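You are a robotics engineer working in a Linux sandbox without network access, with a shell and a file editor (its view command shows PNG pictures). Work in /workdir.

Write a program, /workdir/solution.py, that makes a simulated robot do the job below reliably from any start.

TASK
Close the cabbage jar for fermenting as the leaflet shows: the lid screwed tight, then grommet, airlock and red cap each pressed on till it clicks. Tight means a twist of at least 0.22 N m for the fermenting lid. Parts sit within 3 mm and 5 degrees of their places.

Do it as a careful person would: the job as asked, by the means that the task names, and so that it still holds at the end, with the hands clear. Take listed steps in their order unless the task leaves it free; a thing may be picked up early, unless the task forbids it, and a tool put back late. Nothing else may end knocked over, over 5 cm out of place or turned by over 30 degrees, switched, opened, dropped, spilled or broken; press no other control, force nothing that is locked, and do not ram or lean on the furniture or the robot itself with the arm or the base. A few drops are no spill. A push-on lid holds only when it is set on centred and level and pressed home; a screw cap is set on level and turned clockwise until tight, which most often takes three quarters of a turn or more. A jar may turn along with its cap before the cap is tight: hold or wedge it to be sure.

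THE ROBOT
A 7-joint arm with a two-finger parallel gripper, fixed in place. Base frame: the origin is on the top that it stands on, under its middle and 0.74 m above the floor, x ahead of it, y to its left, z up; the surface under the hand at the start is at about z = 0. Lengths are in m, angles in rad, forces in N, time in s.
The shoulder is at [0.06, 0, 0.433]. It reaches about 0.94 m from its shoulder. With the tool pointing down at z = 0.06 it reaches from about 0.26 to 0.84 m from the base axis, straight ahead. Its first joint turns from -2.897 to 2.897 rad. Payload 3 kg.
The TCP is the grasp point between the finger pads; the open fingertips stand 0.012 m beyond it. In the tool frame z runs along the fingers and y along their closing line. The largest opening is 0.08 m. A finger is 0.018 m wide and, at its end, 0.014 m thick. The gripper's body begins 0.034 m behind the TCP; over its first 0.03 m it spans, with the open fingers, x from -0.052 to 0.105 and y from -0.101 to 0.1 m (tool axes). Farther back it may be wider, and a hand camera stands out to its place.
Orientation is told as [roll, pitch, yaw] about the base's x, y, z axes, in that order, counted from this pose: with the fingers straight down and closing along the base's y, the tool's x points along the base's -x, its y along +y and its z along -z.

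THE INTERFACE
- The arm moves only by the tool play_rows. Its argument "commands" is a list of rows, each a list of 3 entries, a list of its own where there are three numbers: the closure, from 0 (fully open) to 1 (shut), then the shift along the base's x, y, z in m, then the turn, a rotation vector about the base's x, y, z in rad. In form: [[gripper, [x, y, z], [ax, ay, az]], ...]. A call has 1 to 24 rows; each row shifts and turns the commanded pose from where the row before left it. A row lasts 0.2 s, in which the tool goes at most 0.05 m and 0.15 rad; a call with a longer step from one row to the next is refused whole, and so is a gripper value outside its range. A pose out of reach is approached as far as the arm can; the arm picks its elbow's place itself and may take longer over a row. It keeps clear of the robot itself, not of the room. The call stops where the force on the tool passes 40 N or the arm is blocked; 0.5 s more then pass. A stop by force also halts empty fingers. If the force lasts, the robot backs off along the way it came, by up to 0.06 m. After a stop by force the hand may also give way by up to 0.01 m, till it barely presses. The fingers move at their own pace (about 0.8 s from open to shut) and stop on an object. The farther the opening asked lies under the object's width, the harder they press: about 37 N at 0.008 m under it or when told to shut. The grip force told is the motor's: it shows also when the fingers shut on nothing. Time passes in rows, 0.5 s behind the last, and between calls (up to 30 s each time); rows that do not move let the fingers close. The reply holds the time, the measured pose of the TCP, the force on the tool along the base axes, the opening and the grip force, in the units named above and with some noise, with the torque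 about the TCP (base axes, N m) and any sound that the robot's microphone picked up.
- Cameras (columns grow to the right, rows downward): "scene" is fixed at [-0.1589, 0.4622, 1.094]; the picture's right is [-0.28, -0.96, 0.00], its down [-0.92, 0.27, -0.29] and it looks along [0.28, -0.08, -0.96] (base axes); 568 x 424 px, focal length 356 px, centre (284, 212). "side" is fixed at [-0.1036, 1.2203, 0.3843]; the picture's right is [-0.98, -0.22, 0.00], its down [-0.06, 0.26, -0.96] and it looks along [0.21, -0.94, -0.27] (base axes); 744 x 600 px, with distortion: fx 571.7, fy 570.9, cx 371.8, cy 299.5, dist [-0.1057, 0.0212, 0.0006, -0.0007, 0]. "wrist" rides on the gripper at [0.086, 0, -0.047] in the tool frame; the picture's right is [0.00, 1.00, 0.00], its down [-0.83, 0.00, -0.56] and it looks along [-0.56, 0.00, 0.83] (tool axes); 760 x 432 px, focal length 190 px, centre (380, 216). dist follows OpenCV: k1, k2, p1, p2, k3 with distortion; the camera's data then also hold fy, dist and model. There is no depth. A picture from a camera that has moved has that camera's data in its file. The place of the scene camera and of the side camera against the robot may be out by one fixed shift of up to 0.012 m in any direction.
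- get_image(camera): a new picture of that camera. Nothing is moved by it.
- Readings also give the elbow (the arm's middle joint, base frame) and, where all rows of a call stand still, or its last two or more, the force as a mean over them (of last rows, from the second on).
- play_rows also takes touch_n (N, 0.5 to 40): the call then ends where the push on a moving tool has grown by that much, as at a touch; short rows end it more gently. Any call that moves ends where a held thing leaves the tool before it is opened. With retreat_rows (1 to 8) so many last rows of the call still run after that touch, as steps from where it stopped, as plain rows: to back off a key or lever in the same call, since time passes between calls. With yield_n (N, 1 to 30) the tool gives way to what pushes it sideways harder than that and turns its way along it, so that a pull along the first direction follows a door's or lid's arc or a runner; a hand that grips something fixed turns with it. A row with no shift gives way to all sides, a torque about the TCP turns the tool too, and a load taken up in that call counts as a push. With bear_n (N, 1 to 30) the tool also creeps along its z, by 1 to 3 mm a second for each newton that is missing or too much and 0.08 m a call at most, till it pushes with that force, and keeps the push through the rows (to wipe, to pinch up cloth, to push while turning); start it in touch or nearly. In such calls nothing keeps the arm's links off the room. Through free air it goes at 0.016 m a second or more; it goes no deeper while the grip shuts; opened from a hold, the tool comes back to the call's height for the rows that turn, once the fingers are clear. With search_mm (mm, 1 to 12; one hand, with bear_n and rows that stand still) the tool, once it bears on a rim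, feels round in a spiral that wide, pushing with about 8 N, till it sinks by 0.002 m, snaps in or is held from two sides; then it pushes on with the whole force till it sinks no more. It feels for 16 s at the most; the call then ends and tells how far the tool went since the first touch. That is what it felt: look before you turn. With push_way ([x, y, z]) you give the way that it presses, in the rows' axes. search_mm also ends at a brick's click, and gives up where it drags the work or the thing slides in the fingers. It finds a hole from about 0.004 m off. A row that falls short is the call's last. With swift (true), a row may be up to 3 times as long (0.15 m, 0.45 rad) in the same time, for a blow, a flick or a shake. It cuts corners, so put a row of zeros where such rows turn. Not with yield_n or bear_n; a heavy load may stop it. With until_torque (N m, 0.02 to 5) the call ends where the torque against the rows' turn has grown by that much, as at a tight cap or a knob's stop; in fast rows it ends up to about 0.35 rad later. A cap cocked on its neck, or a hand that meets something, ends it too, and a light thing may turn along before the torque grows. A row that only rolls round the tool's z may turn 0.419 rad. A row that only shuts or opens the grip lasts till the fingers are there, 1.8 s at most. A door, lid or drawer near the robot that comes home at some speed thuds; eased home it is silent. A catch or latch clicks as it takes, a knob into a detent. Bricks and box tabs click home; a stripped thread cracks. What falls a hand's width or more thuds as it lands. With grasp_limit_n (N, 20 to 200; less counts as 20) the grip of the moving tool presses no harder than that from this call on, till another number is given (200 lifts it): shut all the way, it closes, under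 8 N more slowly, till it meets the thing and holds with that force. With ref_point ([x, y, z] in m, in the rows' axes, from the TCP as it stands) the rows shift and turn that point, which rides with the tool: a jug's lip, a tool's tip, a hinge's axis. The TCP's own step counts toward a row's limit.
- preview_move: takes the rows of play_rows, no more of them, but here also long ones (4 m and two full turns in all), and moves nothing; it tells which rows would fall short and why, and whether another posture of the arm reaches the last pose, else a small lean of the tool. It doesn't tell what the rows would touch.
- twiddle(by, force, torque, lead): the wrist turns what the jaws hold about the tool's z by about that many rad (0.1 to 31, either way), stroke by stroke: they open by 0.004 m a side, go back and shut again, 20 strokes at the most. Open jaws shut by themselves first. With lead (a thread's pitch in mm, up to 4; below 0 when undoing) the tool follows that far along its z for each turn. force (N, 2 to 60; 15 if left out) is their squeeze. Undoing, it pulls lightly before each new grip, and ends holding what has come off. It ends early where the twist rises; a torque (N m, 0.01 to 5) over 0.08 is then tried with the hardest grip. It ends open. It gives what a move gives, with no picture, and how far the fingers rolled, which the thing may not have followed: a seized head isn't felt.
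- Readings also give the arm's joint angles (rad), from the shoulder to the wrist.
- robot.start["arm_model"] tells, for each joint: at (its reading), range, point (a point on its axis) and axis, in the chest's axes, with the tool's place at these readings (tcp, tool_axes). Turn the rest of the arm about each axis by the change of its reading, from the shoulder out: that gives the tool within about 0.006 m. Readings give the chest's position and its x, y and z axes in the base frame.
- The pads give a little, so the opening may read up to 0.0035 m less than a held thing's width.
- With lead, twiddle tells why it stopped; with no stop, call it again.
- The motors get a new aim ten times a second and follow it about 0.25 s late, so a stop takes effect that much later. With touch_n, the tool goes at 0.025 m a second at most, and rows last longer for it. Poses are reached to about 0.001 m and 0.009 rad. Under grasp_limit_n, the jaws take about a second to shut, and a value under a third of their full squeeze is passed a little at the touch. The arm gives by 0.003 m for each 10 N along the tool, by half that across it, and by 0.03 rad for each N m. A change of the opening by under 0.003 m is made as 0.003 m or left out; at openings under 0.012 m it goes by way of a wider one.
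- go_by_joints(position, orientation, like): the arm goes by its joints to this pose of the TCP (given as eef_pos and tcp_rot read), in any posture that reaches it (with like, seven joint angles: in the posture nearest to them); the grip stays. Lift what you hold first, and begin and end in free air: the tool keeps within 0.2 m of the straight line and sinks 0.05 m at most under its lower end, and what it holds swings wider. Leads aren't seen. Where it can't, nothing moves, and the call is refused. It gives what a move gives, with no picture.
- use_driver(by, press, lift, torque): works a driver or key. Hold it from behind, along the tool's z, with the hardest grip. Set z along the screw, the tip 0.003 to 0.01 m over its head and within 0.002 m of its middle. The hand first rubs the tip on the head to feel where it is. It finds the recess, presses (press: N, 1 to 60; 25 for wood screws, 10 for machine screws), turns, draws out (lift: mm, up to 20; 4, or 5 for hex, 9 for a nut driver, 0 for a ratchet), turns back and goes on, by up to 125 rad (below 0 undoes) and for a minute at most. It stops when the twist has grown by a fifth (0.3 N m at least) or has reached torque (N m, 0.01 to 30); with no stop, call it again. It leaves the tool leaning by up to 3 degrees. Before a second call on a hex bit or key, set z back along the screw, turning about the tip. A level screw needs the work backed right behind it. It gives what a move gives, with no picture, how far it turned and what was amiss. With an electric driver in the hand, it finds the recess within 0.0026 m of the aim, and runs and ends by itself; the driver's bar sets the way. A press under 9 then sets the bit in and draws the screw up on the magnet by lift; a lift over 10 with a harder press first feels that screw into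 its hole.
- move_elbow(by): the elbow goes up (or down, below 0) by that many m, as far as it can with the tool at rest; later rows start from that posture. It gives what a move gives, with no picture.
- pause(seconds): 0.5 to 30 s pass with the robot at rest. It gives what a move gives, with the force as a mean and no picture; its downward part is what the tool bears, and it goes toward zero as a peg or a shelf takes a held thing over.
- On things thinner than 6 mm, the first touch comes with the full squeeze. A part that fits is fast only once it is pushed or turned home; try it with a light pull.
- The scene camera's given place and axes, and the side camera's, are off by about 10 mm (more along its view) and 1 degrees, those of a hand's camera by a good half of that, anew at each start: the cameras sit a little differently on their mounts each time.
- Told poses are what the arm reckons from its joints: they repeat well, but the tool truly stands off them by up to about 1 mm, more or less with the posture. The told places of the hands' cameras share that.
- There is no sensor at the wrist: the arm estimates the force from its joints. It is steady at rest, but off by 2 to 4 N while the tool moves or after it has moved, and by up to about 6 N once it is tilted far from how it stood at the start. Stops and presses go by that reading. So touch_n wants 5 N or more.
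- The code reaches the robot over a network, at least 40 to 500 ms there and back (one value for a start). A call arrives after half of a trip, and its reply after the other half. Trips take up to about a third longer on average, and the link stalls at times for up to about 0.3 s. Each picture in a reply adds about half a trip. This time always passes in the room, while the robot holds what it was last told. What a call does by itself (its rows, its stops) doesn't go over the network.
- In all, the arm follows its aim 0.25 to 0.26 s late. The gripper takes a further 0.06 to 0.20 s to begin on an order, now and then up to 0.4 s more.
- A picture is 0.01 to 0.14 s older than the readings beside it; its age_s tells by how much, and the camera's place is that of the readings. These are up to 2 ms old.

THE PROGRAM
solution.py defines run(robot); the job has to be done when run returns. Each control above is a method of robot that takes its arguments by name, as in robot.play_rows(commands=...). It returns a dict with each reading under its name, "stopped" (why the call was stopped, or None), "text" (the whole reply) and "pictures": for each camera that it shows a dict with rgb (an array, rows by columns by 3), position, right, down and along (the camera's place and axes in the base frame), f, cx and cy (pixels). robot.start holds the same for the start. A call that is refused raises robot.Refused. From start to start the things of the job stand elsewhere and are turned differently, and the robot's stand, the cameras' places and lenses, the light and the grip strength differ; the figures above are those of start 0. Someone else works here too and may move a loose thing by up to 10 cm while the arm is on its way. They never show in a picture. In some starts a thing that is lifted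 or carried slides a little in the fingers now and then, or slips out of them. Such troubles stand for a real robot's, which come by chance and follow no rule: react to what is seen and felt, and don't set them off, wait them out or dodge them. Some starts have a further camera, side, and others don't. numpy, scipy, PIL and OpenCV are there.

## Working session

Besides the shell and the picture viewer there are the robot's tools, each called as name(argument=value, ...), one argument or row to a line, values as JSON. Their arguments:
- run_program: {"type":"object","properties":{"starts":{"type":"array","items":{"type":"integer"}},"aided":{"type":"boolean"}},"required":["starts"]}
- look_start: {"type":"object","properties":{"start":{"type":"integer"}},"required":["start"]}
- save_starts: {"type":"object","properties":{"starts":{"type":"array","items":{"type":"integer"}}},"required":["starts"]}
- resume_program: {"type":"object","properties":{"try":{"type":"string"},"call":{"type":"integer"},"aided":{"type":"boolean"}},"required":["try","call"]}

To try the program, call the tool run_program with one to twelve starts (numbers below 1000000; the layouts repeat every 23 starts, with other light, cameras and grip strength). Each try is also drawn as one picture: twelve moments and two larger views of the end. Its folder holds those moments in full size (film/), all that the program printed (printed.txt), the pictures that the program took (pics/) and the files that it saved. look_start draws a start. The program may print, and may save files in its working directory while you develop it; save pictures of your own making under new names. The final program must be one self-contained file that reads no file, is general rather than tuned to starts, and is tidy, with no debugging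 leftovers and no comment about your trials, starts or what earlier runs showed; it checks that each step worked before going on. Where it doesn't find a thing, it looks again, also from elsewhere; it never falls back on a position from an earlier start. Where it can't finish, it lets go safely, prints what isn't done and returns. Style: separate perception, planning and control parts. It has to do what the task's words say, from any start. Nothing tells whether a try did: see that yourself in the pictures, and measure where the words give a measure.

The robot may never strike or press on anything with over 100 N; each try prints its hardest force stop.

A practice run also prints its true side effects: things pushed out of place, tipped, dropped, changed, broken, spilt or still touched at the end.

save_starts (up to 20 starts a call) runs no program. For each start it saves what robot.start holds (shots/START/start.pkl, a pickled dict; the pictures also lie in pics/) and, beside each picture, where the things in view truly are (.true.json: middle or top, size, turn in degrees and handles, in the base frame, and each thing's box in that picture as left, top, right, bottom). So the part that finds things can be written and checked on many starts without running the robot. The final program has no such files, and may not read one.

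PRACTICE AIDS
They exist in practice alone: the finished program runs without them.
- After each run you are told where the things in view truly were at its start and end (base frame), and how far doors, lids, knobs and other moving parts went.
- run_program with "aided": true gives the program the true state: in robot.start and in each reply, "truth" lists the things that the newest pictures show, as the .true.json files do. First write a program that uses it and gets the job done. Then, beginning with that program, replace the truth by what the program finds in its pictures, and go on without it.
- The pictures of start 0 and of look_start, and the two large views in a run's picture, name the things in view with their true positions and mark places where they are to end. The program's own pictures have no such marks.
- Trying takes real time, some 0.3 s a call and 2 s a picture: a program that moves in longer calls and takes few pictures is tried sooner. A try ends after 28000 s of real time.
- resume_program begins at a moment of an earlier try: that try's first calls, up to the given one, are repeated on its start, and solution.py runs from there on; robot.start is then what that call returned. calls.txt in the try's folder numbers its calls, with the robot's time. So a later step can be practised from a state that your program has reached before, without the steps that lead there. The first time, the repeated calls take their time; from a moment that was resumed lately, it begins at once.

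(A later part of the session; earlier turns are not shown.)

```bash
cd /workdir && cat src/a_geometry.py src/a_world.py src/b1_view.py src/b2_find.py
```

```text
"""Closes the cabbage jar as its leaflet shows.

Order of assembly: follower, weight, gasket, lid, grommet, airlock, bell, red cap.
The file has five parts: geometry, perception, planning, control and the job itself.
Poses are 4 x 4 matrices in the base frame; lengths are in metres.
"""
from contextlib import suppress
from dataclasses import dataclass, field, replace
from functools import cached_property
from itertools import pairwise, product

import cv2
import numpy as np
from scipy.spatial.transform import Rotation

# =============================================================================
# Geometry
# =============================================================================

UP = np.array([0.0, 0.0, 1.0])
TOOL_DOWN = np.diag([-1.0, 1.0, -1.0])


def unit(v):
    v = np.asarray(v, float)
    return v / np.maximum(np.linalg.norm(v, axis=-1, keepdims=True), 1e-12)


def rotation(vector):
    return Rotation.from_rotvec(vector).as_matrix()


def rotation_vector(matrix):
    return Rotation.from_matrix(matrix).as_rotvec()


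def heading(angle):
    return np.array([np.cos(angle), np.sin(angle), 0.0])


def angle_between(a, b):
    return float(np.arccos(np.clip(unit(a) @ unit(b), -1.0, 1.0)))


def turn_onto(a, b):
    """The smallest rotation that takes direction a to direction b."""
    axis = np.cross(a, b)
    if np.linalg.norm(axis) < 1e-9:
        axis = np.cross(a, [0.3, 0.8, 0.5])
    return rotation(unit(axis) * angle_between(a, b))


def pose(position=(0, 0, 0), axes=None):
    matrix = np.eye(4)
    matrix[:3, 3] = position
    if axes is not None:
        matrix[:3, :3] = axes
    return matrix


def inverse(matrix):
    return pose(-matrix[:3, :3].T @ matrix[:3, 3], matrix[:3, :3].T)


def transform(matrix, points):
    return np.asarray(points) @ matrix[:3, :3].T + matrix[:3, 3]


def shifted(matrix, shift):
    return pose(matrix[:3, 3] + shift, matrix[:3, :3])


def spun(matrix, angle):
    """A pose turned about its own z axis."""
    return matrix @ pose(axes=rotation(UP * angle))


def pose_gap(a, b):
    """The shift and the turn, in base axes, that lead from pose a to pose b."""
    return b[:3, 3] - a[:3, 3], rotation_vector(b[:3, :3] @ a[:3, :3].T)


def blend(a, b, share):
    shift, turn = pose_gap(a, b)
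    return pose(a[:3, 3] + share * shift, rotation(share * turn) @ a[:3, :3])


def tilt_of(matrix):
    return angle_between(matrix[:3, 2], UP)


def circle(radius, height, count):
    angles = np.arange(count) * 2 * np.pi / count
    return np.c_[radius * np.cos(angles), radius * np.sin(angles), np.full(count, height)]


# Round things as stacked tubes (inner radius, outer radius, bottom, top) along their own z.
TUBES = {
    "jar": [(0.060, 0.0625, 0, 0.150), (0.060, 0.072, 0.126, 0.131), (0, 0.060, 0, 0.092)],
    "follower": [(0, 0.0575, 0, 0.006), (0, 0.008, 0.006, 0.045)],
    "weight": [(0.0088, 0.045, 0.002, 0.013), (0.0088, 0.0193, 0.013, 0.028)],
    "gasket": [(0.065, 0.072, 0.001, 0.0045)],
    "lid": [(0.0083, 0.0697, 0, 0.021), (0.0083, 0.0192, 0.021, 0.0372)],
    "grommet": [(0.005, 0.0078, 0.002, 0.011), (0.005, 0.0125, 0.011, 0.0178)],
    "airlock": [(0, 0.0047, 0, 0.018), (0, 0.0178, 0.018, 0.078)],
    "bell": [(0, 0.0103, 0.0005, 0.035)],
    "cap": [(0, 0.021, 0.001, 0.012)],
}
# Other things as boxes (lower corner, upper corner) in their own axes; the wall's are the leaflet's.
BOXES = {
    "block": [((-0.060, -0.025, 0), (0.060, 0.025, 0.024))],
    "rest": [((-0.085, -0.050, 0), (0.085, 0.050, 0.004)),
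             ((-0.045, -0.070, 0), (-0.035, 0.070, 0.016)),
             ((0.035, -0.070, 0), (0.045, 0.070, 0.016))],
    "leaflet": [((-0.21, -0.0965, 0), (0.21, 0.0965, 0.265))],
    "wall": [((-3, 0.18, -1), (3, 1, 0.6))],
}
# The leaflet's face leans back from the front of its box to a ridge at this y.
LEAFLET_RIDGE = 0.056
# The robot's own stand: plate and foot, then pedestal, column and camera pole as (x, y, tube).
STAND_BOXES = [((-0.195, -0.120, 0.07), (0.146, 0.220, 0.10)), ((-0.095, -0.095, 0.10), (0.10, 0.095, 0.19))]
STAND_TUBES = [(0, 0, (0, 0.12, 0, 0.07)), (0.06, 0, (0, 0.075, 0.1, 0.38)), (-0.16, 0.19, (0, 0.045, 0.1, 1.3))]
SHOULDER_RADIUS = 0.12
# A finger as boxes: half width, inner and outer face from the pad, and extent along the tool's z.
FINGER_BOXES = [(0.0095, -0.001, 0.0145, -0.010, 0.0125), (0.011, 0.002, 0.027, -0.034, -0.008)]

ORDER = ["follower", "weight", "gasket", "lid", "grommet", "airlock", "bell", "cap"]
# Height of each part's lower end over the table once it is in its place.
SEAT = {"follower": 0.092, "weight": 0.0975, "gasket": 0.130, "lid": 0.134,
        "grommet": 0.162, "airlock": 0.162, "bell": 0.190, "cap": 0.231}
INSIDE = ("follower", "weight")
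HOLLOW = ("bell", "cap")
REST_HEIGHT = 0.016
BLOCK_HOLE_FLOOR = 0.006
FARTHEST, EASY_REACH = 1.05, 0.47


def length_of(name):
    return max(tube[3] for tube in TUBES[name])


def radius_of(name):
    return max(tube[1] for tube in TUBES[name])


@dataclass(eq=False)
class Thing:
    name: str
    pose: np.ndarray
    doubt: float = 0.0
    squash: np.ndarray = field(default_factory=lambda: np.eye(3))  # how a grip deforms it, in its own axes

    @property
    def foot(self):
        return self.pose[:3, 3]

    @property
    def axis(self):
        return self.pose[:3, 2]

    @property
    def middle(self):
        return self.foot + (self.axis * length_of(self.name) / 2 if self.name in TUBES else 0)


def stands_upright(thing):
    return tilt_of(thing.pose) < 0.9


def distance_aside(a, b):
    return float(np.linalg.norm((a.middle - b.middle)[:2]))


def box_corners(box):
    return np.array(np.meshgrid(*np.transpose(box))).reshape(3, -1).T


def leaflet_face():
    (left, front, _), (right, _, top) = BOXES["leaflet"][0]
    return np.array([[left, front, 0], [right, front, 0], [right, LEAFLET_RIDGE, top], [left, LEAFLET_RIDGE, top]])


def tube_distance(points, tube):
    inner, outer, bottom, top = tube
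    radius = np.hypot(points[..., 0], points[..., 1])
    across = np.maximum(radius - outer, inner - radius) if inner else radius - outer
    along = np.maximum(points[..., 2] - top, bottom - points[..., 2])
    return np.hypot(np.maximum(across, 0), np.maximum(along, 0)) + np.minimum(np.maximum(across, along), 0)


def box_distance(points, box):
    beyond = np.maximum(box[0] - points, points - box[1])
    return np.linalg.norm(np.maximum(beyond, 0), axis=-1) + np.minimum(beyond.max(-1), 0)


def thing_distance(points, thing):
    local = transform(inverse(thing.pose), points)
    if thing.name in TUBES:
        distance = np.min([tube_distance(local, tube) for tube in TUBES[thing.name]], axis=0)
    else:
        distance = np.min([box_distance(local, box) for box in BOXES[thing.name]], axis=0)
    if thing.name == "leaflet":
        foot, _, _, ridge = leaflet_face()
        distance = np.maximum(distance, (local - foot) @ unit(np.cross([1, 0, 0], ridge - foot)))
    return distance - thing.doubt


def stand_distance(points):
    distances = [box_distance(points, box) for box in STAND_BOXES]
    distances += [tube_distance(points - [x, y, 0], tube) for x, y, tube in STAND_TUBES]
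    return np.min(distances, axis=0)


# =============================================================================
# Perception
# =============================================================================

class Camera:
    """The hand camera: its lens, its told place on the tool and a measured correction of that."""

    def __init__(self, picture, tool):
        focal = picture["f"]
        self.lens = np.array([[focal, 0, picture["cx"] - 0.5], [0, focal, picture["cy"] - 0.5], [0, 0, 1]])
        self.told_mount = inverse(tool) @ self.told_pose(picture)
        self.correction = np.eye(4)

    @staticmethod
    def told_pose(picture):
        axes = np.array([picture["right"], picture["down"], picture["along"]]).T
        return pose(picture["position"], Rotation.from_matrix(axes).as_matrix())

    @property
    def mount(self):
        return self.told_mount @ self.correction

    def pixels(self, points):
        """Pixels of points that are given in the camera's own axes."""
        return points[..., :2] / np.maximum(points[..., 2:], 0.005) * self.lens[0, 0] + self.lens[:2, 2]


class Grid:
    """Cells on a level plane; columns run along x and rows along y."""

    def __init__(self, middle, half_width, step):
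        count = 2 * int(half_width / step) + 1
        self.step, self.size = step, (count, count)
        self.corner = np.asarray(middle, float)[:2] - step * (count // 2)
        self.x, self.y = np.meshgrid(*(self.corner[:, None] + step * np.arange(count)))

    def points(self, height):
        return np.dstack([self.x, self.y, np.full_like(self.x, height)])


class View:
    """One picture of the hand camera."""

    def __init__(self, camera, picture, opening):
        self.camera = camera
        self.opening = opening
        self.tool = camera.told_pose(picture) @ inverse(camera.told_mount)
        self.rgb = cv2.GaussianBlur(picture["rgb"].astype(np.float32), (0, 0), 0.6)
        self.shape = self.rgb.shape[:2]

    @property
    def pose(self):
        return self.tool @ self.camera.mount

    @property
    def eye(self):
        return self.pose[:3, 3]

    def project(self, points):
        return self.camera.pixels(transform(inverse(self.pose), points))

    def unhidden(self, hulls=(), margin=2):
        """1 where the picture shows neither the gripper nor one of the given convex bodies."""
        boxes = [((-0.02, -0.3, -0.08), (0.023, 0.3, -0.0335))]
        for side in (-1, 1):
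            for half, inner, outer, low, high in FINGER_BOXES:
                faces = side * (self.opening / 2 + np.array([inner, outer]))
                boxes.append(((-half, faces[0], low), (half, faces[1], high)))
        mask = np.ones(self.shape, np.uint8)
        for corners in [transform(self.tool, box_corners(box)) for box in boxes] + list(hulls):
            cv2.fillConvexPoly(mask, cv2.convexHull(self._outline(corners)), 0)
        return cv2.erode(mask, np.ones((2 * margin + 1,) * 2), borderValue=0).astype(np.float32)

    def _outline(self, corners):
        """Pixels that span the part of a convex body that lies before the camera."""
        local = transform(inverse(self.pose), corners)
        before, behind = local[local[:, 2] > 0.01], local[local[:, 2] <= 0.01]
        share = (before[:, None, 2:] - 0.01) / (before[:, None, 2:] - behind[:, 2:])
        cuts = (before[:, None] + share * (behind - before[:, None])).reshape(-1, 3)
        pixels = self.camera.pixels(np.vstack([before, cuts]))
        return pixels.round().astype(np.int32) if len(pixels) else np.full((1, 2), -9, np.int32)

    @cached_property
    def beside_gripper(self):
        return self.unhidden()

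    @cached_property
    def tints(self):
        """Brightness, redness and blueness of each pixel, as logarithms against the wood around it."""
        colours = np.log(self.rgb + 12) @ np.array([[1 / 3, 1, 0], [1 / 3, -1, -1], [1 / 3, 0, 1]], np.float32)
        small = colours[::6, ::6]
        wood = self.beside_gripper[::6, ::6] * (small[..., 1] > small[..., 2] + 0.15)
        usual = np.median(small[wood > 0] if wood.any() else small.reshape(-1, 3), axis=0)
        weight = wood * np.exp(-(((small - usual) / (0.45, 0.12, 0.16)) ** 2).sum(-1)).astype(np.float32)
        sums = cv2.GaussianBlur(np.dstack([(small - usual) * weight[..., None], weight]), (0, 0), 7)
        return colours - cv2.resize(usual + sums[..., :3] / (sums[..., 3:] + 0.02), self.shape[::-1])

    def likeness(self, tints):
        """How much of each pixel, from 0 to 1, could be a thing with one of these tints."""
        scale = np.array([0.25, 0.07, 0.05], np.float32)
        seen, likeness = self.tints / scale, np.zeros(self.shape, np.float32)
        for wanted in np.array(tints, np.float32) / scale:
            strength = np.linalg.norm(wanted)
            share = np.clip(seen @ wanted / strength ** 2, 0, 1.5)
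            astray = np.linalg.norm(seen - share[..., None] * wanted, axis=-1) / (1 + 0.25 * share * strength)
            likeness = np.maximum(likeness, np.minimum(share / 0.8, 1) * np.exp(-astray ** 2 / 2))
        return likeness

    def from_above(self, image, grid, height):
        """The image as it falls on a level plane, sampled on a grid."""
        plane = np.array([[grid.step, 0, grid.corner[0]], [0, grid.step, grid.corner[1]], [0, 0, height], [0, 0, 1]])
        homography = self.camera.lens @ (inverse(self.pose) @ plane)[:3]
        return cv2.warpPerspective(image, homography, grid.size, flags=cv2.INTER_LINEAR | cv2.WARP_INVERSE_MAP)

    def steepness(self, grid, height):
        """A weight for each cell: high right under the camera, zero behind it."""
        rays = grid.points(height) - self.eye
        return (rays @ self.pose[:3, 2] > 0.02) * (rays[..., 2] ** 2 / (rays ** 2).sum(-1)) ** 2


# How a thing looks: its tints against the wood, and the heights of its own at which they show best.
LOOKS = {
    "leaflet": ([(0.50, -0.18, 0.17)], (-0.02, 0.02, 0.09, 0.17, 0.245, 0.285)),
    "jar": ([(0.47, -0.21, -0.05)], (0.090,)),
    "lid": ([(-0.05, -0.56, 0.00)], (0.020,)),
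    "follower": ([(0.63, -0.19, 0.21)], (0.004,)),
    "cap": ([(-0.12, 0.73, 0.17)], (0.010,)),
    "bell": ([(0.10, -0.56, 0.46)], (0.015, 0.032)),
    "gasket": ([(0.02, 0.28, -0.15)], (0.003,)),
    "rest": ([(0.34, -0.04, -0.04)], (0.003, 0.014)),
    "block": ([(0.34, -0.03, -0.06)], (0.022,)),
    "weight": ([(-0.14, 0.03, 0.09), (-0.36, 0.14, -0.02)], (0.012,)),
    "airlock": ([(0.55, -0.23, 0.23)], (0.030, 0.060)),
    "grommet": ([(-0.90, -0.17, 0.20)], (0.015,)),
}
STANDS_ON = {("rest", "gasket"), ("gasket", "rest"), ("airlock", "block")}


def hull_of(thing):
    if thing.name in TUBES:
        points = [circle(outer, z, 16) for _, outer, bottom, top in TUBES[thing.name] for z in (bottom, top)]
    elif thing.name == "leaflet":
        points = [leaflet_face(), box_corners(BOXES["leaflet"][0]) * (1, 1, 0)]
    else:
        points = [box_corners(box) for box in BOXES[thing.name]]
    return transform(thing.pose, np.vstack(points))


def lying(name, direction):
    """The pose of a round part that lies on the table with its middle over the origin."""
    axes = rotation(UP * direction) @ rotation([0, np.pi / 2, 0])
    return pose(UP * radius_of(name) - axes[:, 2] * length_of(name) / 2, axes)


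def evidence(views, name, grid, heights, hulls):
    """For each height, how much the views agree that the thing's tint fills each cell."""
    totals, weights = np.zeros((2, len(heights)) + grid.x.shape, np.float32)
    for view in views:
        unhidden = view.unhidden(hulls)
        image = np.dstack([view.likeness(LOOKS[name][0]) * unhidden, unhidden])
        for total, weight, height in zip(totals, weights, heights):
            seen = view.from_above(image, grid, height) * view.steepness(grid, height)[..., None]
            total += seen[..., 0]
            weight += seen[..., 1]
    return totals / (weights + 0.03)


def shows_blue(views, point):
    """Whether the views show the bell's blue at a point, rather than the grey of the airlock's cup."""
    tints = np.vstack([sample(view.tints, view.project(point + circle(0.004, 0, 8))[None])[0] for view in views])
    return np.mean(tints[:, 2] - tints[:, 1]) > 0.85


def cross_sections(thing, points, step):
    """Which points lie in a thing and which just around it; the leaflet counts as its flat face."""
    if thing.name == "leaflet":
        local, (foot, _, corner, ridge) = transform(inverse(thing.pose), points), leaflet_face()
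        on_plane = np.abs((local - foot) @ unit(np.cross([1, 0, 0], ridge - foot))) < step
        beyond = np.max([np.abs(local[..., 0]) - corner[0], -local[..., 2], local[..., 2] - corner[2]], axis=0)
        return on_plane & (beyond < 0), on_plane & (beyond > 0) & (beyond < 0.04)
    distance = thing_distance(points, thing)
    return distance < step / 4, (distance > 0.004) & (distance < 0.004 + max(0.010, 3 * step))


def locate(views, name, stances, grid, others, count=1):
    """The best places for a thing in one of the given stances, each with a score up to 1.

    A place scores where the thing's tint fills its cross section and ends around it.
    """
    upright = stances[0][2, 2] > 0.5
    heights = stances[0][2, 3] + np.array(LOOKS[name][1] if upright else [0.0])
    hulls = [hull_of(other) for other in others] + [box_corners(box) for box in STAND_BOXES]
    layers = evidence(views, name, grid, heights, hulls)
    extent = max(np.hypot(*hull_of(Thing(name, stance))[:, :2].T).max() for stance in stances)
    window = Grid((0, 0), extent + 0.004 + max(0.010, 4 * grid.step), grid.step)
    best, best_stance = np.zeros(grid.x.shape), np.zeros(grid.x.shape, int)
    for number, stance in enumerate(stances):
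        inside, around = cross_sections(Thing(name, stance), np.array([window.points(h) for h in heights]), grid.step)
        kernels = inside / inside.sum() - around / around.sum()
        scores = sum(cv2.filter2D(layer, -1, kernel) for layer, kernel in zip(layers, kernels))
        if name == "leaflet":
            scores *= grid.points(0) @ stance[:3, 1] > 0.3
        best_stance[scores > best] = number
        best = np.maximum(best, scores)
    best *= (np.hypot(grid.x, grid.y) < FARTHEST) & (stand_distance(grid.points(0.05)) > 0.01)
    places = []
    for _ in range(count):
        cell = np.unravel_index(np.argmax(best), best.shape)
        places.append((Thing(name, shifted(stances[best_stance[cell]], grid.points(0)[cell])), float(best[cell])))
        best *= np.hypot(grid.x - grid.x[cell], grid.y - grid.y[cell]) > extent
    return places
```

```bash
cd /workdir && cat src/b3_fit.py src/b4_scene.py
```

```text
NO_FREEDOM = np.zeros((0, 6))
SLIDING = np.diag([0.01, 0.01, 0, 0, 0, 0])[:2]
SLIDING_AND_SINKING = np.diag([0.01, 0.01, 0.003, 0, 0, 0])[:3]
SLIDING_AND_TURNING = np.diag([0.01, 0.01, 0, 0, 0, 0.15])[[0, 1, 5]]
LEANING = np.diag([0.01, 0.01, 0.002, 0.08, 0.08, 0.08])
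TUMBLING = np.diag([0.01, 0.01, 0.01, 0.3, 0.3, 0.3])
MOUNT_FREEDOM = np.diag([0.006] * 3 + [0.012] * 3)


def sample(image, pixels):
    return cv2.remap(image, pixels.astype(np.float32), None, cv2.INTER_CUBIC if image.ndim == 3 else cv2.INTER_NEAREST)


def edges_of(name, eye, spacing):
    """Points on a thing's edges and outline as seen from an eye, with their directions, in its own axes."""
    points, directions, segments = [], [], []
    for inner, outer, bottom, top in TUBES.get(name, ()):
        for radius in filter(None, (inner, outer)):
            for height in (bottom, top):
                points.append(circle(radius, height, int(np.clip(2 * np.pi * radius / spacing, 10, 60))))
                directions.append(unit(np.cross(UP, points[-1])))
        for side in (-1, 1):
            angle = np.arctan2(eye[1], eye[0]) + side * np.arccos(min(outer / np.hypot(*eye[:2]), 1))
            segments.append([outer * heading(angle) + UP * height for height in (bottom, top)])
    if name == "leaflet":
        segments = list(zip(leaflet_face(), np.roll(leaflet_face(), 1, axis=0)))
    for box in BOXES.get(name, ()) if name != "leaflet" else ():
        corners = box_corners(box)
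        segments += [(a, b) for i, a in enumerate(corners) for b in corners[:i] if np.count_nonzero(a - b) == 1]
    for a, b in segments:
        count = int(min(np.linalg.norm(b - a) / spacing, 16))
        points.append(a + np.outer((np.arange(count) + 0.5) / max(count, 1), b - a))
        directions.append(np.tile(unit(b - a), (count, 1)))
    return np.vstack(points), np.vstack(directions)


def in_sight(points, eye, things):
    """Which points no thing hides from the eye."""
    rays = points[:, None] + unit(eye - points)[:, None] * np.geomspace(0.0015, 0.3, 26)[:, None]
    rays = np.where(np.linalg.norm(rays - points[:, None], axis=-1, keepdims=True)
                    < np.linalg.norm(eye - points, axis=-1)[:, None, None], rays, eye)
    distances = [stand_distance(rays)] + [thing_distance(rays, replace(thing, doubt=0)) for thing in things]
    return np.min(distances, axis=(0, 2)) > -0.0002


@dataclass
class Match:
    """Edge points of a thing, in its own axes, and the lines on which one picture shows them."""
    view: View
    points: np.ndarray
    normals: np.ndarray
    offsets: np.ndarray
    weights: np.ndarray
    tolerances: np.ndarray

    def misses(self, thing_pose):
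        return (self.view.project(transform(thing_pose, self.points)) * self.normals).sum(1) - self.offsets


def match_edges(view, thing, others, reach):
    """Looks across each visible edge of a thing for the nearest strong change of colour."""
    pixel_size = np.linalg.norm(view.eye - thing.middle) / view.camera.lens[0, 0]
    eye = np.linalg.solve(thing.squash, transform(inverse(thing.pose), view.eye))
    points, directions = edges_of(thing.name, eye, 2.5 * pixel_size)
    unsquashed = transform(thing.pose, points)
    points, directions = points @ thing.squash, directions @ thing.squash
    placed = transform(thing.pose, points)
    pixels = view.project(placed)
    along = unit(view.project(transform(thing.pose, points + 1e-4 * directions)) - pixels)
    depths = (placed - view.eye) @ view.pose[:3, 2]
    keep = (sample(view.beside_gripper, pixels[None])[0] > 0) & (depths > 0.02)
    keep[keep] = in_sight(unsquashed[keep], view.eye, [thing, *others])
    if keep.sum() < 8:
        return None
    points, pixels, along = points[keep], pixels[keep], along[keep]
    normals = along[:, ::-1] * (1, -1)
    spread = float(np.clip(reach / pixel_size, 0.9, 9))
    steps = 0.5 * np.arange(-int(5 * spread) - 3, int(5 * spread) + 4)
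    line = pixels[:, None] + steps[:, None] * normals[:, None]
    colours = np.mean([sample(view.rgb, line + aside * along[:, None]) for aside in (-1, 0, 1)], axis=0)
    change = np.gradient(colours, axis=1) / (colours.mean((1, 2), keepdims=True) + 30)
    change = np.linalg.norm(change - 0.5 * change.mean(2, keepdims=True), axis=2)
    before, middle, after = change[:, :-2], change[:, 1:-1], change[:, 2:]
    appeal = (middle >= np.maximum(before, after)) * middle * np.exp(-(steps[1:-1] / spread) ** 2 / 2)
    best = np.arange(len(points)), appeal.argmax(1)
    found = steps[1:-1][best[1]] + 0.25 * (before - after)[best] / np.minimum((before - 2 * middle + after)[best], -1e-6)
    weights = (appeal[best] > 0) * middle[best] ** 2 / (middle[best] ** 2 + 0.03 ** 2)
    offsets = (pixels * normals).sum(1) + np.where(weights > 0, found, 0)
    tolerances = np.maximum(0.0005 * view.camera.lens[0, 0] / depths[keep], 1)
    return Match(view, points, normals, offsets, weights, tolerances)


def nudged(thing, nudge):
    """A thing shifted and turned about its middle; a nudge is a shift and a rotation vector."""
    motion = pose(thing.middle + nudge[:3], rotation(nudge[3:])) @ pose(-thing.middle)
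    return replace(thing, pose=motion @ thing.pose)


def fit(views, things, freedom, others=(), reach=0.005, jointly=False, camera_freedom=NO_FREEDOM):
    """Moves things, and the camera on its mount, until their edges lie on those in the pictures.

    A freedom has one row for each way of moving: a nudge of the size that may be expected.
    Returns the things and, for each, the share of its edges that the pictures confirm (NaN if it is hidden).
    """
    camera, first_correction = views[0].camera, views[0].camera.correction
    split = len(freedom) * (1 if jointly else len(things))

    def apply(amounts):
        nudge = amounts[split:] @ camera_freedom
        camera.correction = first_correction @ pose(nudge[:3], rotation(nudge[3:]))
        rows = np.resize(amounts[:split], (len(things), len(freedom)))
        return [nudged(thing, row @ freedom) for thing, row in zip(things, rows)]

    def misses(amounts):
        return np.concatenate([match.misses(moved[i].pose) for moved in [apply(amounts)] for i, match in matches])

    amounts = np.zeros(split + len(camera_freedom))
    for spread in np.geomspace(reach, 0.0004, 7):
        moved = apply(amounts)
        matches = [(i, match_edges(view, thing, [*others, *moved[:i], *moved[i + 1:]], spread))
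                   for i, thing in enumerate(moved) for view in views]
        matches = [(i, match) for i, match in matches if match]
        if not matches:
            return list(things), np.full(len(things), np.nan)
        trust = np.concatenate([match.weights * min(1, 25 / len(match.weights)) for _, match in matches])
        slopes = np.array([misses(amounts + step) for step in 0.01 * np.eye(len(amounts))])
        miss = misses(amounts)
        slopes, step = (slopes - miss) / 0.01, 0 * amounts
        for _ in range(6):
            left = miss + step @ slopes
            scale = max(0.4, np.median(np.abs(left)))
            weighted = slopes * trust / (scale ** 2 + left ** 2 / 2) / (1 + (left / scale / 3) ** 2)
            step = -np.linalg.solve(weighted @ slopes.T + np.eye(len(amounts)), weighted @ miss + amounts)
        amounts = amounts + step
    moved = apply(amounts)
    confirmed, counts = np.zeros((2, len(things)))
    for i, match in matches:
        confirmed[i] += match.weights @ (np.abs(match.misses(moved[i].pose)) < match.tolerances)
        counts[i] += len(match.weights)
    return moved, confirmed / np.where(counts > 0, counts + 1, np.nan)


WHOLE_TABLE = Grid((0.4, 0), 0.95, 0.004)


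def stances_of(name):
    """The ways in which a thing may rest on the table: lists of poses, each with its freedom."""
    if name in BOXES:
        angles = np.radians(np.arange(0, 360 if name == "leaflet" else 180, 5))
        return [([pose(axes=rotation(UP * angle)) for angle in angles], SLIDING_AND_TURNING)]
    on_side = [lying(name, angle) for angle in np.radians(np.arange(0, 360, 10))], SLIDING_AND_TURNING
    standing = [pose()], SLIDING
    return {"airlock": [on_side, ([pose(UP * BLOCK_HOLE_FLOOR)], LEANING)],
            "gasket": [([pose(UP * REST_HEIGHT)], SLIDING), standing]}.get(name, [standing])


def freedom_at_rest(thing):
    steepness = abs(thing.axis[2])
    return SLIDING if steepness > 0.9999 else SLIDING_AND_TURNING if steepness < 0.01 else LEANING / 2


def freedom_in_hand(tool, load):
    """A held part may sink between the pads and swing about their closing line; the gasket may also droop.

    The outlines of cap and bell tell too little of a small swing to measure it.
    """
    across, closing, along = tool[:3, :3].T
    turns = [0.06 * closing] * (load.name not in HOLLOW) + [0.1 * across] * (load.name == "gasket")
    rows = [np.r_[shift, 0, 0, 0] for shift in (0.001 * across, 0.0006 * closing, 0.002 * along, 0.004 * UP)]
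    return np.array(rows + [np.r_[np.cross(turn, load.middle - tool[:3, 3]), turn] for turn in turns])


def as_gripped(load, tool, opening):
    """A held part as it looks: jaws on its flange make the rubber grommet narrower along their closing line."""
    closing = unit(tool[:3, 1] @ load.pose[:3, :3] * (1, 1, 0))
    narrowing = max(1 - opening / 0.0235, 0) if load.name == "grommet" and tool[:3, 2] @ load.axis < 0 else 0
    return replace(load, squash=np.eye(3) - narrowing * np.outer(closing, closing))


def rivals_in_hand(tool, load):
    """Poses into which a held part may have been squared up by the pads, or have slid or swung."""
    across, closing, _ = tool[:3, :3].T
    turns = [rotation(angle * closing) for angle in (-0.4, -0.2, 0.2, 0.4)]
    if load.name == "gasket":
        turns += [rotation(angle * across) for angle in (-0.5, -0.35, -0.2, 0.2, 0.35, 0.5)]
    else:
        turns.append(turn_onto(load.axis, load.axis - closing * (load.axis @ closing)))
    motions = [pose(tool[:3, 3], turn) @ pose(-tool[:3, 3]) for turn in turns] + [pose(-UP * 0.009)]
    return [replace(load, pose=motion @ load.pose) for motion in motions]


def end_for_end(thing):
    """A round part turned over, with its top section where that was."""
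    _, _, bottom, top = TUBES[thing.name][-1]
    return replace(thing, pose=thing.pose @ pose(UP * (bottom + top), rotation([0, np.pi, 0])))


def rivals_of(thing):
    """Starting poses for a fit: the given one, and those that are easily taken for it."""
    if thing.name == "jar":
        return [thing] + [replace(thing, pose=shifted(thing.pose, step)) for step in circle(0.01, 0, 6)]
    if thing.name == "airlock" and tilt_of(thing.pose) > 1:
        return [thing, end_for_end(thing)]
    return [thing]


def facing(view, thing):
    """How squarely a view looks at a round part's top end: 1 from over it, 0 edge on, -1 from under it."""
    return unit(view.eye - transform(thing.pose, UP * length_of(thing.name))) @ thing.axis


def is_measurable(view, thing, others):
    """Whether other things leave enough of a thing in sight; small flat parts must not be seen edge on."""
    edge_on = thing.name in ("grommet", "cap") and abs(facing(view, thing)) < 0.2
    return in_sight(hull_of(thing), view.eye, others).mean() >= 0.5 and not edge_on


def tint_shown(views, thing, others):
    """How much of a round part's tint the views show where each of its sections should be."""
    likenesses, shares = [view.likeness(LOOKS[thing.name][0]) for view in views], []
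    for inner, outer, bottom, top in TUBES[thing.name]:
        points, seen = transform(thing.pose, circle((inner + outer) / 2, (bottom + top) / 2, 36)), []
        for view, likeness in zip(views, likenesses):
            pixels = view.project(points)[None]
            keep = (sample(view.beside_gripper, pixels)[0] > 0) & in_sight(points, view.eye, others)
            seen.extend(sample(likeness, pixels)[0][keep])
        shares.append(np.mean(seen) if seen else 0.5)
    return float(np.mean(shares))


def best_fit(views, starts, freedom, others, reach, favour=0.06):
    """Of several fits the one whose edges and tint agree best, and how well its edges are confirmed.

    The first start is the likeliest, so another has to beat it by the favour.
    """
    fits = []
    for start in starts:
        (thing,), (confirmed,) = fit(views, [start], freedom, others, reach)
        confirmed = float(np.nan_to_num(confirmed))
        tint = tint_shown(views, thing, others) if len(starts) > 1 and thing.name != "jar" else 0
        sunk = max(-hull_of(thing)[:, 2].min() - 0.003, 0)
        fits.append((confirmed + tint - 50 * sunk + favour * (not fits), thing, confirmed))
    return max(fits, key=lambda entry: entry[0])[1:]


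def find(views, name, grid, others, stances=None, least=0.35):
    """The likeliest pose of a thing within a grid, or None if nothing there looks like it."""
    others = [other for other in others if other.name != "wall"]
    covers = [other for other in others if (name, other.name) not in STANDS_ON]
    found, reach = [], max(0.006, 3 * grid.step - 0.004)
    for poses, freedom in stances or stances_of(name):
        places = locate(views, name, poses, grid, covers, count=3)
        for thing, score in places:
            if score > max(0.15, 0.6 * places[0][1]):
                thing, confirmed = best_fit(views, rivals_of(thing), freedom, others, reach, favour=0)
                found += [(score + confirmed, thing)] * bool(confirmed > least)
    return max(found, key=lambda entry: entry[0])[1] if found else None


def find_near(views, expected, others):
    """A part that is on the jar about where it is expected, perhaps askew or too high, or None."""
    if expected.name == "bell":
        top = expected.foot + UP * length_of("bell")
        if not shows_blue(views, top + UP * 0.022):
            return expected if shows_blue(views, top + UP * 0.002) else None
        expected = nudged(expected, np.r_[UP * 0.028, 0, 0, 0])
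    thing, confirmed = best_fit(views, [expected], LEANING / 2, others, 0.005)
    if confirmed < 0.55 or (expected.name == "gasket" and tint_shown(views, thing, others) < 0.6):
        starts = [thing] + [nudged(expected, np.r_[UP * higher, 0, 0, 0]) for higher in (0.008, 0.016)]
        starts += [nudged(expected, np.r_[UP * 0.012, lean]) for lean in circle(0.2, 0, 6)]
        thing, confirmed = best_fit(views, starts, LEANING * 1.5, others, 0.010)
    return thing if confirmed > 0.35 and tint_shown(views, thing, []) > 0.15 else None


def unevenness(view, thing):
    """How much the light varies from the middle of a part's top end outward: hardly at all if that end is closed."""
    rings = [circle(share * radius_of(thing.name), length_of(thing.name), 24) for share in np.linspace(0.2, 0.7, 11)]
    light = np.log(sample(view.rgb, view.project(transform(thing.pose, rings))).max(2) + 12)
    return np.median(np.ptp(light, axis=0))


def right_way_round(views, thing):
    """A cap or bell, whose two ends have the same outline, with its closed end as its top."""
    seen = max(thing, end_for_end(thing), key=lambda choice: max(facing(view, choice) for view in views))
    is_open = any(unevenness(view, seen) > 0.13 for view in views if facing(view, seen) > 0.6)
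    return end_for_end(seen) if is_open else seen


def tumbles_of(thing):
    """Starting poses for a fit that cover all the ways in which a part may have landed."""
    if thing.name == "airlock":
        return rivals_of(thing) + [nudged(thing, np.r_[0, 0, 0, turn]) for turn in circle(0.4, 0, 4)]
    tilts = (0.4, 0.8) if radius_of(thing.name) > 0.04 else (0.5, 1.1, 1.6, 2.1, np.pi)
    turns = [turn for tilt in tilts for turn in circle(tilt, 0, 1 + int(7.5 * np.sin(tilt)))]
    return [thing] + [nudged(thing, np.r_[0, 0, 0, turn]) for turn in turns]


def levelled(views, thing, confirmed, others):
    """A fitted part as it would stand or lie flat on the table, unless that suits the views clearly less."""
    axis = max((UP, -UP, unit(thing.axis * (1, 1, 0))), key=lambda axis: axis @ thing.axis)
    flat = nudged(thing, np.r_[0, 0, 0, rotation_vector(turn_onto(thing.axis, axis))])
    height = radius_of(thing.name) if axis[2] == 0 else length_of(thing.name) / 2
    flat = nudged(flat, np.r_[0, 0, height - flat.middle[2], 0, 0, 0])
    (flat,), (flat_confirmed,) = fit(views, [flat], freedom_at_rest(flat), others, 0.004)
    return flat if flat_confirmed > confirmed - 0.08 and abs(height - thing.middle[2]) < 0.005 else thing


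def find_fallen(views, name, grid, others):
    """A part in any pose, on the table or on top of other things, or None."""
    others = [other for other in others if other.name not in (name, "wall")]
    covers = [other for other in others if other.name == "leaflet"]
    stances = stances_of(name)[0][0] if name == "airlock" else [pose()]
    places = [place for lift in (0, 0.012, 0.024, 0.036, 0.155, 0.170)
              for place in locate(views, name, [shifted(stance, UP * lift) for stance in stances], grid, covers, 2)]
    places.sort(key=lambda place: -place[1])
    tried = []
    for rough, score in places:
        if score > max(0.15, 0.5 * places[0][1]) and all(distance_aside(rough, other) > 0.03 for other in tried):
            tried.append(rough)
            thing, confirmed = best_fit(views, tumbles_of(rough), TUMBLING, others, 0.008, favour=0.03)
            if confirmed > 0.35 and confirmed + score + tint_shown(views, thing, others) > 1.7:
                return levelled(views, thing, confirmed, others)
    return None


def calibrate(views):
    """Corrects the camera's mount so that all views agree on the plainest parts; tells if they do."""
    (jar, _), = locate(views, "jar", [pose()], WHOLE_TABLE, [])
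    located = [locate(views, name, [pose()], WHOLE_TABLE, [jar])[0] for name in ("lid", "follower", "cap", "bell")]
    marks = [thing for thing, score in located if score > 0.3]
    for reach in (0.012, 0.003) if marks else ():
        marks, confirmed = fit(views, marks, SLIDING, [jar], reach, camera_freedom=MOUNT_FREEDOM)
    return bool(marks) and (confirmed > 0.45).sum() >= 2


def sketch_table(views):
    """Rough places of the plainest things, enough to know where to look and what to keep clear of."""
    things = {}
    for name in ("leaflet", "jar", "lid", "follower", "cap", "gasket"):
        (thing, score), = locate(views, name, stances_of(name)[0][0], Grid((0.4, 0), 0.95, 0.008), [])
        if score > 0.25:
            things[name] = replace(thing, doubt=0.02)
    if "leaflet" in things:
        things["wall"] = Thing("wall", things["leaflet"].pose)
    return things


def read_table(views):
    """Everything that the views show of the job, by name."""
    things = {}
    for name in LOOKS:
        if name == "leaflet":
            grid = Grid((0.4, 0), 0.95, 0.01)
        elif name == "rest" and "gasket" in things:
            grid = Grid(things["gasket"].foot, 0.11, 0.004)
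        else:
            grid = WHOLE_TABLE
        thing = find(views, name, grid, things.values())
        if thing:
            things[name] = thing
    if "leaflet" in things:
        things["wall"] = Thing("wall", things["leaflet"].pose)
    return things
```

```bash
cd /workdir && cat src/c_views.py src/d_arm.py; cat dev/log.py; cat runs/057_start4/printed.txt | cut -c1-220 | tail -60
```

```text
def bearing_of(point):
    return float(np.arctan2(point[1], point[0]))


def plan_view(planner, bearing, reach, height, yaw, lean, opening):
    """Ranked moves to look from about a given place; higher or nearer ones serve where that is not free."""
    places = [(heading(bearing) * (reach + pull * (EASY_REACH - reach)) + UP * (height + higher), 10 * higher + pull)
              for higher in (0, 0.04, 0.08, 0.14) for pull in (0, 0.5, 1)]
    return planner.rank([Move(leaning_tool(place, bearing + np.radians(yaw), np.radians(lean)), opening, cost=cost)
                         for place, cost in places])


def plan_panorama(planner, first_bearing, opening):
    """Views from high up all round the front of the robot, beginning on the side where the hand is."""
    bearings = np.radians([-80, -40, 0, 40, 80]) * (1 if first_bearing < 0 else -1)
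    return [plan_view(planner, bearing, 0.42, 0.42, 0, -22, opening) for bearing in bearings]


def plan_overview(planner, bearing, opening):
    """Views in many directions over the table, which show how the camera sits on the hand."""
    stations = [(0.5, -100, -20), (0.5, -50, 0), (0.55, 0, -30), (0.5, 50, 0), (0.5, 100, -20), (0.42, 0, 10)]
    return [plan_view(planner, bearing, reach, 0.34, yaw, lean, opening) for reach, yaw, lean in stations]


def plan_close_views(planner, point, height, yaws, opening):
    """Views down on a point from several sides."""
    reach = np.clip(np.hypot(*point[:2]), 0.36, 0.7)
    return [plan_view(planner, bearing_of(point), reach, height, yaw, -12, opening) for yaw in yaws]


def plan_end_view(planner, thing, opening):
    """Ranked moves to look at either end of a lying part."""
    return planner.rank([Move(leaning_tool(thing.middle + UP * height, bearing_of(end * thing.axis), lean), opening,
                              cost=20 * height - 2 * lean)
                         for end in (-1, 1) for height in (0.04, 0.05, 0.07) for lean in (0.15, 0.3, 0.45, 0.6)])


def plan_over(planner, thing, height, opening):
    """Ranked moves of the upright tool onto a part's axis, with the fingertips so high over its lower end."""
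    place = thing.foot + thing.axis * (height + FINGERTIP)
    moves = [Move(leaning_tool(place, azimuth), opening, 0.03) for azimuth in np.radians(np.arange(0, 360, 10))]
    return planner.rank(moves, [thing.name])


# =============================================================================
# Control
# =============================================================================

class Setback(Exception):
    """A step did not go as planned; the job looks again and retries it."""


class Arm:
    """Moves the robot and keeps its newest readings."""

    FULL_OPENING = 0.08
    STILL = np.zeros(3), np.zeros(3)

    def __init__(self, robot):
        self.robot = robot
        self.reply = robot.start
        self.closure = 1 - self.opening / self.FULL_OPENING
        self.catches = 0  # push fits heard to snap in, less those heard to pop out

    @property
    def tool(self):
        return pose(self.reply["eef_pos"], Rotation.from_euler("xyz", self.reply["tcp_rot"]).as_matrix() @ TOOL_DOWN)

    @property
    def joints(self):
        return np.array(self.reply["joint angles"])

    @property
    def opening(self):
        return self.reply["gripper_width"]

    @property
    def force(self):
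        return np.array(self.reply.get("mean force", self.reply["contact_force"]))

    def _listen(self, reply):
        heard = str(reply.get("heard", ""))
        self.catches += heard.count("snap") + heard.count("click") - heard.count("pop")
        return reply

    def _note(self, reply):
        """Keeps a move's readings and tells why it was stopped, if it was."""
        self.reply = self._listen(reply)
        if "left the tool" in (reply["stopped"] or ""):
            raise Setback("it has slipped out of the fingers")
        return reply["stopped"]

    def picture(self):
        """A picture of the hand camera, taken at rest."""
        self.hold(2)
        return self._listen(self.robot.get_image(camera="wrist"))["pictures"]["wrist"]

    # --- moving ---

    def play(self, steps, **options):
        """Plays (shift, turn) steps and tells why they were stopped, if they were."""
        rows = [[float(np.clip(self.closure, 0, 1)), list(map(float, shift)), list(map(float, turn))]
                for shift, turn in steps]
        for first in range(0, len(rows), 24):
            if self._note(self.robot.play_rows(commands=rows[first:first + 24], **options)):
                break
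        return self.reply["stopped"]

    def hold(self, rows=1, **options):
        return self.play([self.STILL] * rows, **options)

    def line(self, goal, step=0.01, **options):
        shift, turn = pose_gap(self.tool, goal)
        count = int(max(1, np.ceil(np.linalg.norm(shift) / step), np.ceil(np.linalg.norm(turn) / 0.08)))
        return self.play([(shift / count, turn / count)] * count, **options)

    def is_at(self, goal, within, turned):
        shift, turn = pose_gap(self.tool, goal)
        return np.linalg.norm(shift) < within and np.linalg.norm(turn) < turned

    def settle(self, goal, within=0.0004):
        """Small corrections until the tool stands at the goal."""
        for _ in range(4):
            if self.is_at(goal, within, 0.008):
                return
            if self.line(goal, step=0.006):
                raise Setback("the hand met something")
        if not self.is_at(goal, 0.003, 0.05):
            raise Setback("the hand does not get there")

    def lift(self, height):
        return self.line(shifted(self.tool, UP * height), step=0.005)

    def feel_down(self, goal):
        """Down to a pose, or until the hand feels something; it goes gently over the last stretch."""
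        if self.tool[2, 3] - goal[2, 3] > 0.014 and self.line(shifted(goal, UP * 0.010), step=0.003, touch_n=7):
            return True
        return bool(self.line(goal, step=0.001, touch_n=6))

    def swing(self, joints, tool):
        """Goes joint by joint to a posture with the tool at the given pose; tells whether the arm agreed."""
        angles = Rotation.from_matrix(tool[:3, :3] @ TOOL_DOWN).as_euler("xyz")
        try:
            reply = self.robot.go_by_joints(position=tool[:3, 3].tolist(), orientation=angles.tolist(),
                                            like=np.asarray(joints).tolist())
        except self.robot.Refused:
            return False
        if self._note(reply):
            raise Setback("the arm was stopped on its way")
        return True

    # --- gripping, pressing and twisting ---

    def open_to(self, width):
        closure = 1 - np.clip(width, 0, self.FULL_OPENING) / self.FULL_OPENING
        if abs(closure - self.closure) > 0.01:
            self.closure = closure
            self.hold()

    def grips(self, width):
        """Whether the pads press on something of about this width."""
        return self.reply["finger_force"] > 1.5 and self.opening > 0.4 * width

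    def grip(self, width, squeeze):
        """Shuts to a little under a width, and farther until the pads press."""
        first = min(width, self.opening) - squeeze
        for asked in first - 0.0035 * np.arange(6):
            with suppress(Setback):  # rubber that gives way is reported as lost
                self.open_to(asked)
                self.hold(2)
            if self.reply["finger_force"] > 3:
                break

    def press(self, most):
        """Presses down in small steps until something clicks or the push is at its most, and eases off.

        The arm tends outward under a push, so each step leads inward a little and yields to any side load.
        """
        way = 0.0008 * (-UP - 0.15 * unit(self.tool[:3, 3] * (1, 1, 0)))
        self.hold(3)
        idle, catches, gone = self.force, self.catches, np.zeros(3)
        for _ in range(24):
            load = self.force - idle
            if self.catches != catches or load[2] > most:
                break
            step = way + 0.0001 * load * (1, 1, 0)
            if self.play([(step, np.zeros(3))] + [self.STILL] * 2):
                return
            gone += step
        for _ in range(2):
            self.play([(-gone / 6, np.zeros(3))] * 3)

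    def twist(self, angle, torque=0.4):
        """Turns a screw cap clockwise, or back, stroke by stroke; tells whether the twist rose to the torque."""
        stopped = self._note(self.robot.twiddle(by=angle, force=15, torque=torque, lead=float(np.copysign(4, angle))))
        self.closure = 1 - self.opening / self.FULL_OPENING
        return "rose to the torque" in (stopped or "")


# ---- development logging ----
import pickle as _pickle
_T={}; _n=[0,0]; _rec=[]
def _log(*a): print(*a,flush=True)
def _pic(self):
    self.hold(2); o=self._listen(self.robot.get_image(camera='wrist')); _n[0]+=1; _T.clear()
    for t in o.get('truth',[]): _T[NAMES.get(t['name'])]=t
    if o.get('heard'): _log('   HEARD in picture',o['heard'])
    return o['pictures']['wrist']
Arm.picture=_pic
_no=Arm._note
def _note(self,r):
    _n[1]+=1
    if r.get('heard'): _log('   HEARD',r['heard'],'t',r['clock'],r['eef_pos'],r['contact_force'])
    if r['stopped']: _log('   stop t',r['clock'],r['eef_pos'],r['contact_force'],r['stopped'][:70])
    return _no(self,r)
Arm._note=_note
_sw=Arm.swing
def _swing(self,j,t):
    ok=_sw(self,j,t)
    if not ok: _log('   REFUSED',np.round(self.joints,2),np.round(j,2))
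    elif np.abs(self.joints-j).max()>0.6: _log('   posture off',np.round(self.joints-j,2))
    return ok
Arm.swing=_swing
def _err(t):
    u=_T.get(t.name)
    return 'tilt %.0f'%np.degrees(tilt_of(t.pose)) if not u else 'err %s tilt %.0f/%d'%(np.round((t.middle-u['centre'])*1000,1),np.degrees(tilt_of(t.pose)),u['tilt'])
def _trace(cls,name):
    g=getattr(cls,name)
    def w(self,*a):
        _log(name,*[x for x in a if isinstance(x,str)],'t',self.arm.reply['clock'],np.round(self.arm.tool[:3,3],4))
        return g(self,*a)
    setattr(cls,name,w)
for _k in ('take','set_down','let_go','set_on_jar','inspect','screw_lid','press_home','reseat','find_again','withdraw','recover','find_jar_again'): _trace(Job,_k)
_su=Workplace.survey
def _survey(self):
    _su(self); _log('survey',_n[0],'pics',np.round(self.camera.correction[:3,3]*1000,1),np.round(np.degrees(rotation_vector(self.camera.correction[:3,:3])),2),sorted(set(LOOKS)-set(self.things)))
    _n.append(1)
    _pickle.dump((self.camera.correction,{k:t.pose for k,t in self.things.items()}),open('state.pkl','wb'))
Workplace.survey=_survey
_fi=find
def find(views,name,*a,**k):
    on=len(_n)>2
    if on: _n.append(1)
    t=_fi(views,name,*a,**k)
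    if on: _n.pop()
    if on or t is None: _log('  find',name,t and (np.round(t.middle,3),_err(t)))
    return t
_ff=find_fallen
def find_fallen(views,name,*a):
    _n.append(1); t=_ff(views,name,*a); _n.pop()
    _log('  pic',_n[0],'fallen',name,t and (np.round(t.middle,3),_err(t)))
    return t
_rs=unevenness
def unevenness(v,t):
    c=_rs(v,t); _log('  pic',v.n,'rim %.2f'%c); return c
_rw=right_way_round
def right_way_round(v,t):
    t=_rw(v,t); _log('  right way',_err(t)); return t
_ts=shows_blue
def shows_blue(v,p):
    c=_ts(v,p); _log('  pic',_n[0],'blue at %.3f'%p[2],c); return c
_ho=Arm.hold
def _hold(self,rows=1,**o):
    r=_ho(self,rows,**o)
    if o: _log('   bear',o,self.reply['eef_pos'],self.reply['contact_force'])
    return r
Arm.hold=_hold
_lo=Workplace.look
def _look(self):
    v=_lo(self); v.n=_n[0]; return v
Workplace.look=_look
_fit=fit
def fit(views,things,freedom,others=(),reach=0.005,jointly=False,camera_freedom=NO_FREEDOM):
    out=_fit(views,things,freedom,others,reach,jointly,camera_freedom)
    if len(_n)==3:
        c=views[0].camera
        _rec.append(dict(views=[(v.n,v.opening) for v in views],things=[(t.name,t.pose) for t in things],others=[(t.name,t.pose) for t in others],freedom=freedom,reach=reach,jointly=jointly,truth=dict(_T),out=[t.pose for t in out[0]],conf=out[1]))
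        _pickle.dump((c.lens,c.told_mount,c.correction,_rec),open('fits.pkl','wb'))
        if jointly: _log('  pic',_n[0],'stack','+'.join(t.name for t in things),'conf',out[1].round(2),'moved',np.round((out[0][0].middle-things[0].middle)*1000,1),_err(out[0][0]))
    return out
_bf=best_fit
def best_fit(views,starts,freedom,others,reach,**k):
    t,c=_bf(views,starts,freedom,others,reach,**k)
    if len(_n)==3: _log('  pic',_n[0],'fit',t.name,len(starts),'conf %.2f'%c,'moved',np.round((t.middle-starts[0].middle)*1000,1),_err(t),'w %.4f'%views[0].opening)
    return t,c
_pr=Arm.press
def _press(self,most):
    pl=Arm.play; rows=[]; z=self.tool[2,3]; out=unit(self.tool[:3,3]*(1,1,0)); side=np.cross(UP,out)
    def play(s,steps,**o):
        r=pl(s,steps,**o); F=s.force; rows.append('%.1f(%+.0f,%+.0f,%.0f)'%((z-s.tool[2,3])*1000,F@out,F@side,F[2])); return r
    Arm.play=play
    try: _pr(self,most)
    finally: Arm.play=pl; _log('   press',' '.join(rows),'catches',self.catches)
Arm.press=_press
_run=run
def run(robot):
    try: _run(robot)
    finally: print('pics',_n[0],'calls',_n[1]); print(' '*1900+'.')
take grommet t 624.1 [0.2721 0.36   0.0714]
  pic 53 fit grommet 1 conf 0.63 moved [ 0.1  0.4 -0.4] err [-0.3  1.4 -1. ] tilt 63/64 w 0.0373
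  pic 54 fit grommet 1 conf 0.61 moved [-0.1 -0.   0.3] err [-0.4  1.4 -0.7] tilt 63/63 w 0.0170
set_down t 656.9 [0.2715 0.3583 0.0891]
  pic 55 fit grommet 1 conf 0.63 moved [-0.3  0.6 -0.2] err [-1.4 -1.4 -0.2] tilt 91/91 w 0.0170
   stop t 678.7 [0.2824, 0.3851, 0.0187] [-0.7, -0.2, 3.1] stopped in row 9: the force on the tool changed by as much as was aske
let_go t 678.7 [0.2824 0.3851 0.0187]
find_again grommet t 683.9 [0.2823 0.3846 0.089 ]
  pic 58 fallen grommet (array([0.28 , 0.381, 0.012]), 'err [-1.3 -1.1  0.5] tilt 90/90')
  pic 61 fallen grommet (array([0.28 , 0.381, 0.012]), 'err [-1.5 -1.2  0.5] tilt 90/90')
take grommet t 734.4 [0.2797 0.3807 0.0749]
  pic 63 fit grommet 1 conf 0.54 moved [-0.6 -0.9  0. ] err [-2.  -2.1  0.5] tilt 90/90 w 0.0182
set_on_jar grommet t 768.0 [0.2867 0.3934 0.0869]
  pic 64 fit grommet 1 conf 0.65 moved [-0.3  0.1 -0. ] err [ 0.5  0.7 -2. ] tilt 3/0 w 0.0182
  pic 64 stack lid conf [0.56] moved [-0.7 -0.   0. ] err [-0.1  0.8 -0.4] tilt 0/0
  pic 65 stack lid conf [0.55] moved [-0.1  0.1  0. ] err [-0.3  0.9 -0.4] tilt 0/0
   stop t 795.7 [0.4265, 0.1459, 0.1868] [-0.5, -0.7, 5.1] stopped in row 7: the force on the tool changed by as much as was aske
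let_go t 795.7 [0.4265 0.1459 0.1868]
inspect grommet t 799.4 [0.4264 0.146  0.2168]
  pic 67 fit grommet 1 conf 0.77 moved [-0.4  0.2 -0.8] err [-0.6  1.1 -0.9] tilt 0/0 w 0.0798
press_home grommet t 819.5 [0.4227 0.1448 0.2407]
   stop t 836.4 [0.4239, 0.1455, 0.1933] [0.5, -0.6, 3.0] stopped in row 8: the force on the tool changed by as much as was aske
   HEARD snap t 852.9 [0.4231, 0.1448, 0.1921] [-1.6, -0.4, 21.2]
   press 0.0(+0,-1,3) 0.2(+0,-1,5) 0.2(-1,-1,8) 0.2(-0,-1,7) 0.2(+0,+0,10) 0.3(+1,-2,12) 0.3(+0,-2,15) 0.3(+0,-2,15) 0.4(-1,-2,17) 0.4(-0,-1,20) 1.2(-1,-0,21) 1.1(-3,-3,15) 0.3(-1,-1,2) catches 1
take airlock t 858.0 [0.4231 0.1456 0.2233]
  pic 68 fit airlock 2 conf 0.81 moved [-0.3  0.8  0. ] err [-0.   0.6 -0.2] tilt 90/90 w 0.0644
  pic 69 fit airlock 1 conf 0.08 moved [-0.9 -1.   0. ] err [16.1  1.6 -0.2] tilt 90/91 w 0.0345
  pic 69 fit airlock 8 conf 0.25 moved [-7.9 -8.   0.1] err [ 9.1 -5.4 -0.1] tilt 90/91 w 0.0345
airlock: it is not seen between the fingers
recover airlock t 897.3 [0.2261 0.0203 0.0232]
set_on_jar airlock t 901.5 [0.2256 0.0199 0.0726]
  pic 70 fit airlock 1 conf 0.25 moved [ 2.3 -0.8 -0.4] err [ -3.7 -15.7   5.6] tilt 4/29 w 0.0345
  pic 70 fit airlock 8 conf 0.24 moved [ 3.8 11.6  2.5] err [-2.3 -3.3  8.5] tilt 30/29 w 0.0345
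airlock: it is not seen between the fingers
recover airlock t 914.4 [0.427  0.1406 0.27  ]
set_down t 918.7 [0.4262 0.1404 0.3196]
airlock: the arm finds no way there
recover airlock t 918.7 [0.4262 0.1404 0.3196]
set_down t 922.4 [0.4262 0.1405 0.3701]
airlock: the arm finds no way there
recover airlock t 922.4 [0.4262 0.1405 0.3701]
set_down t 926.2 [0.4267 0.1401 0.4201]
airlock: the arm finds no way there
recover airlock t 926.2 [0.4267 0.1401 0.4201]
set_down t 929.9 [0.4267 0.1403 0.4698]
airlock: the arm finds no way there
recover airlock t 929.9 [0.4267 0.1403 0.4698]
set_down t 933.8 [0.4268 0.14   0.5193]
airlock: the arm finds no way there
recover airlock t 933.8 [0.4268 0.14   0.5193]
set_down t 937.7 [0.4263 0.1407 0.5687]
airlock: the arm finds no way there
Stopped: the airlock did not get to its place. Not done: airlock, bell, cap.
withdraw t 937.7 [0.4263 0.1407 0.5687]
set_down t 941.6 [0.4268 0.1407 0.6185]
   stop t 973.3 [0.427, 0.1402, 0.2411] [1.4, 0.5, 3.8] stopped in row 8: the force on the tool changed by as much as was aske
let_go t 973.3 [0.427  0.1402 0.2411]
   HEARD thud t 978.5 [0.4267, 0.1406, 0.3118] [-0.2, -0.5, 1.6]
pics 70 calls 424
                                                                                                                                                                                                                            
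```

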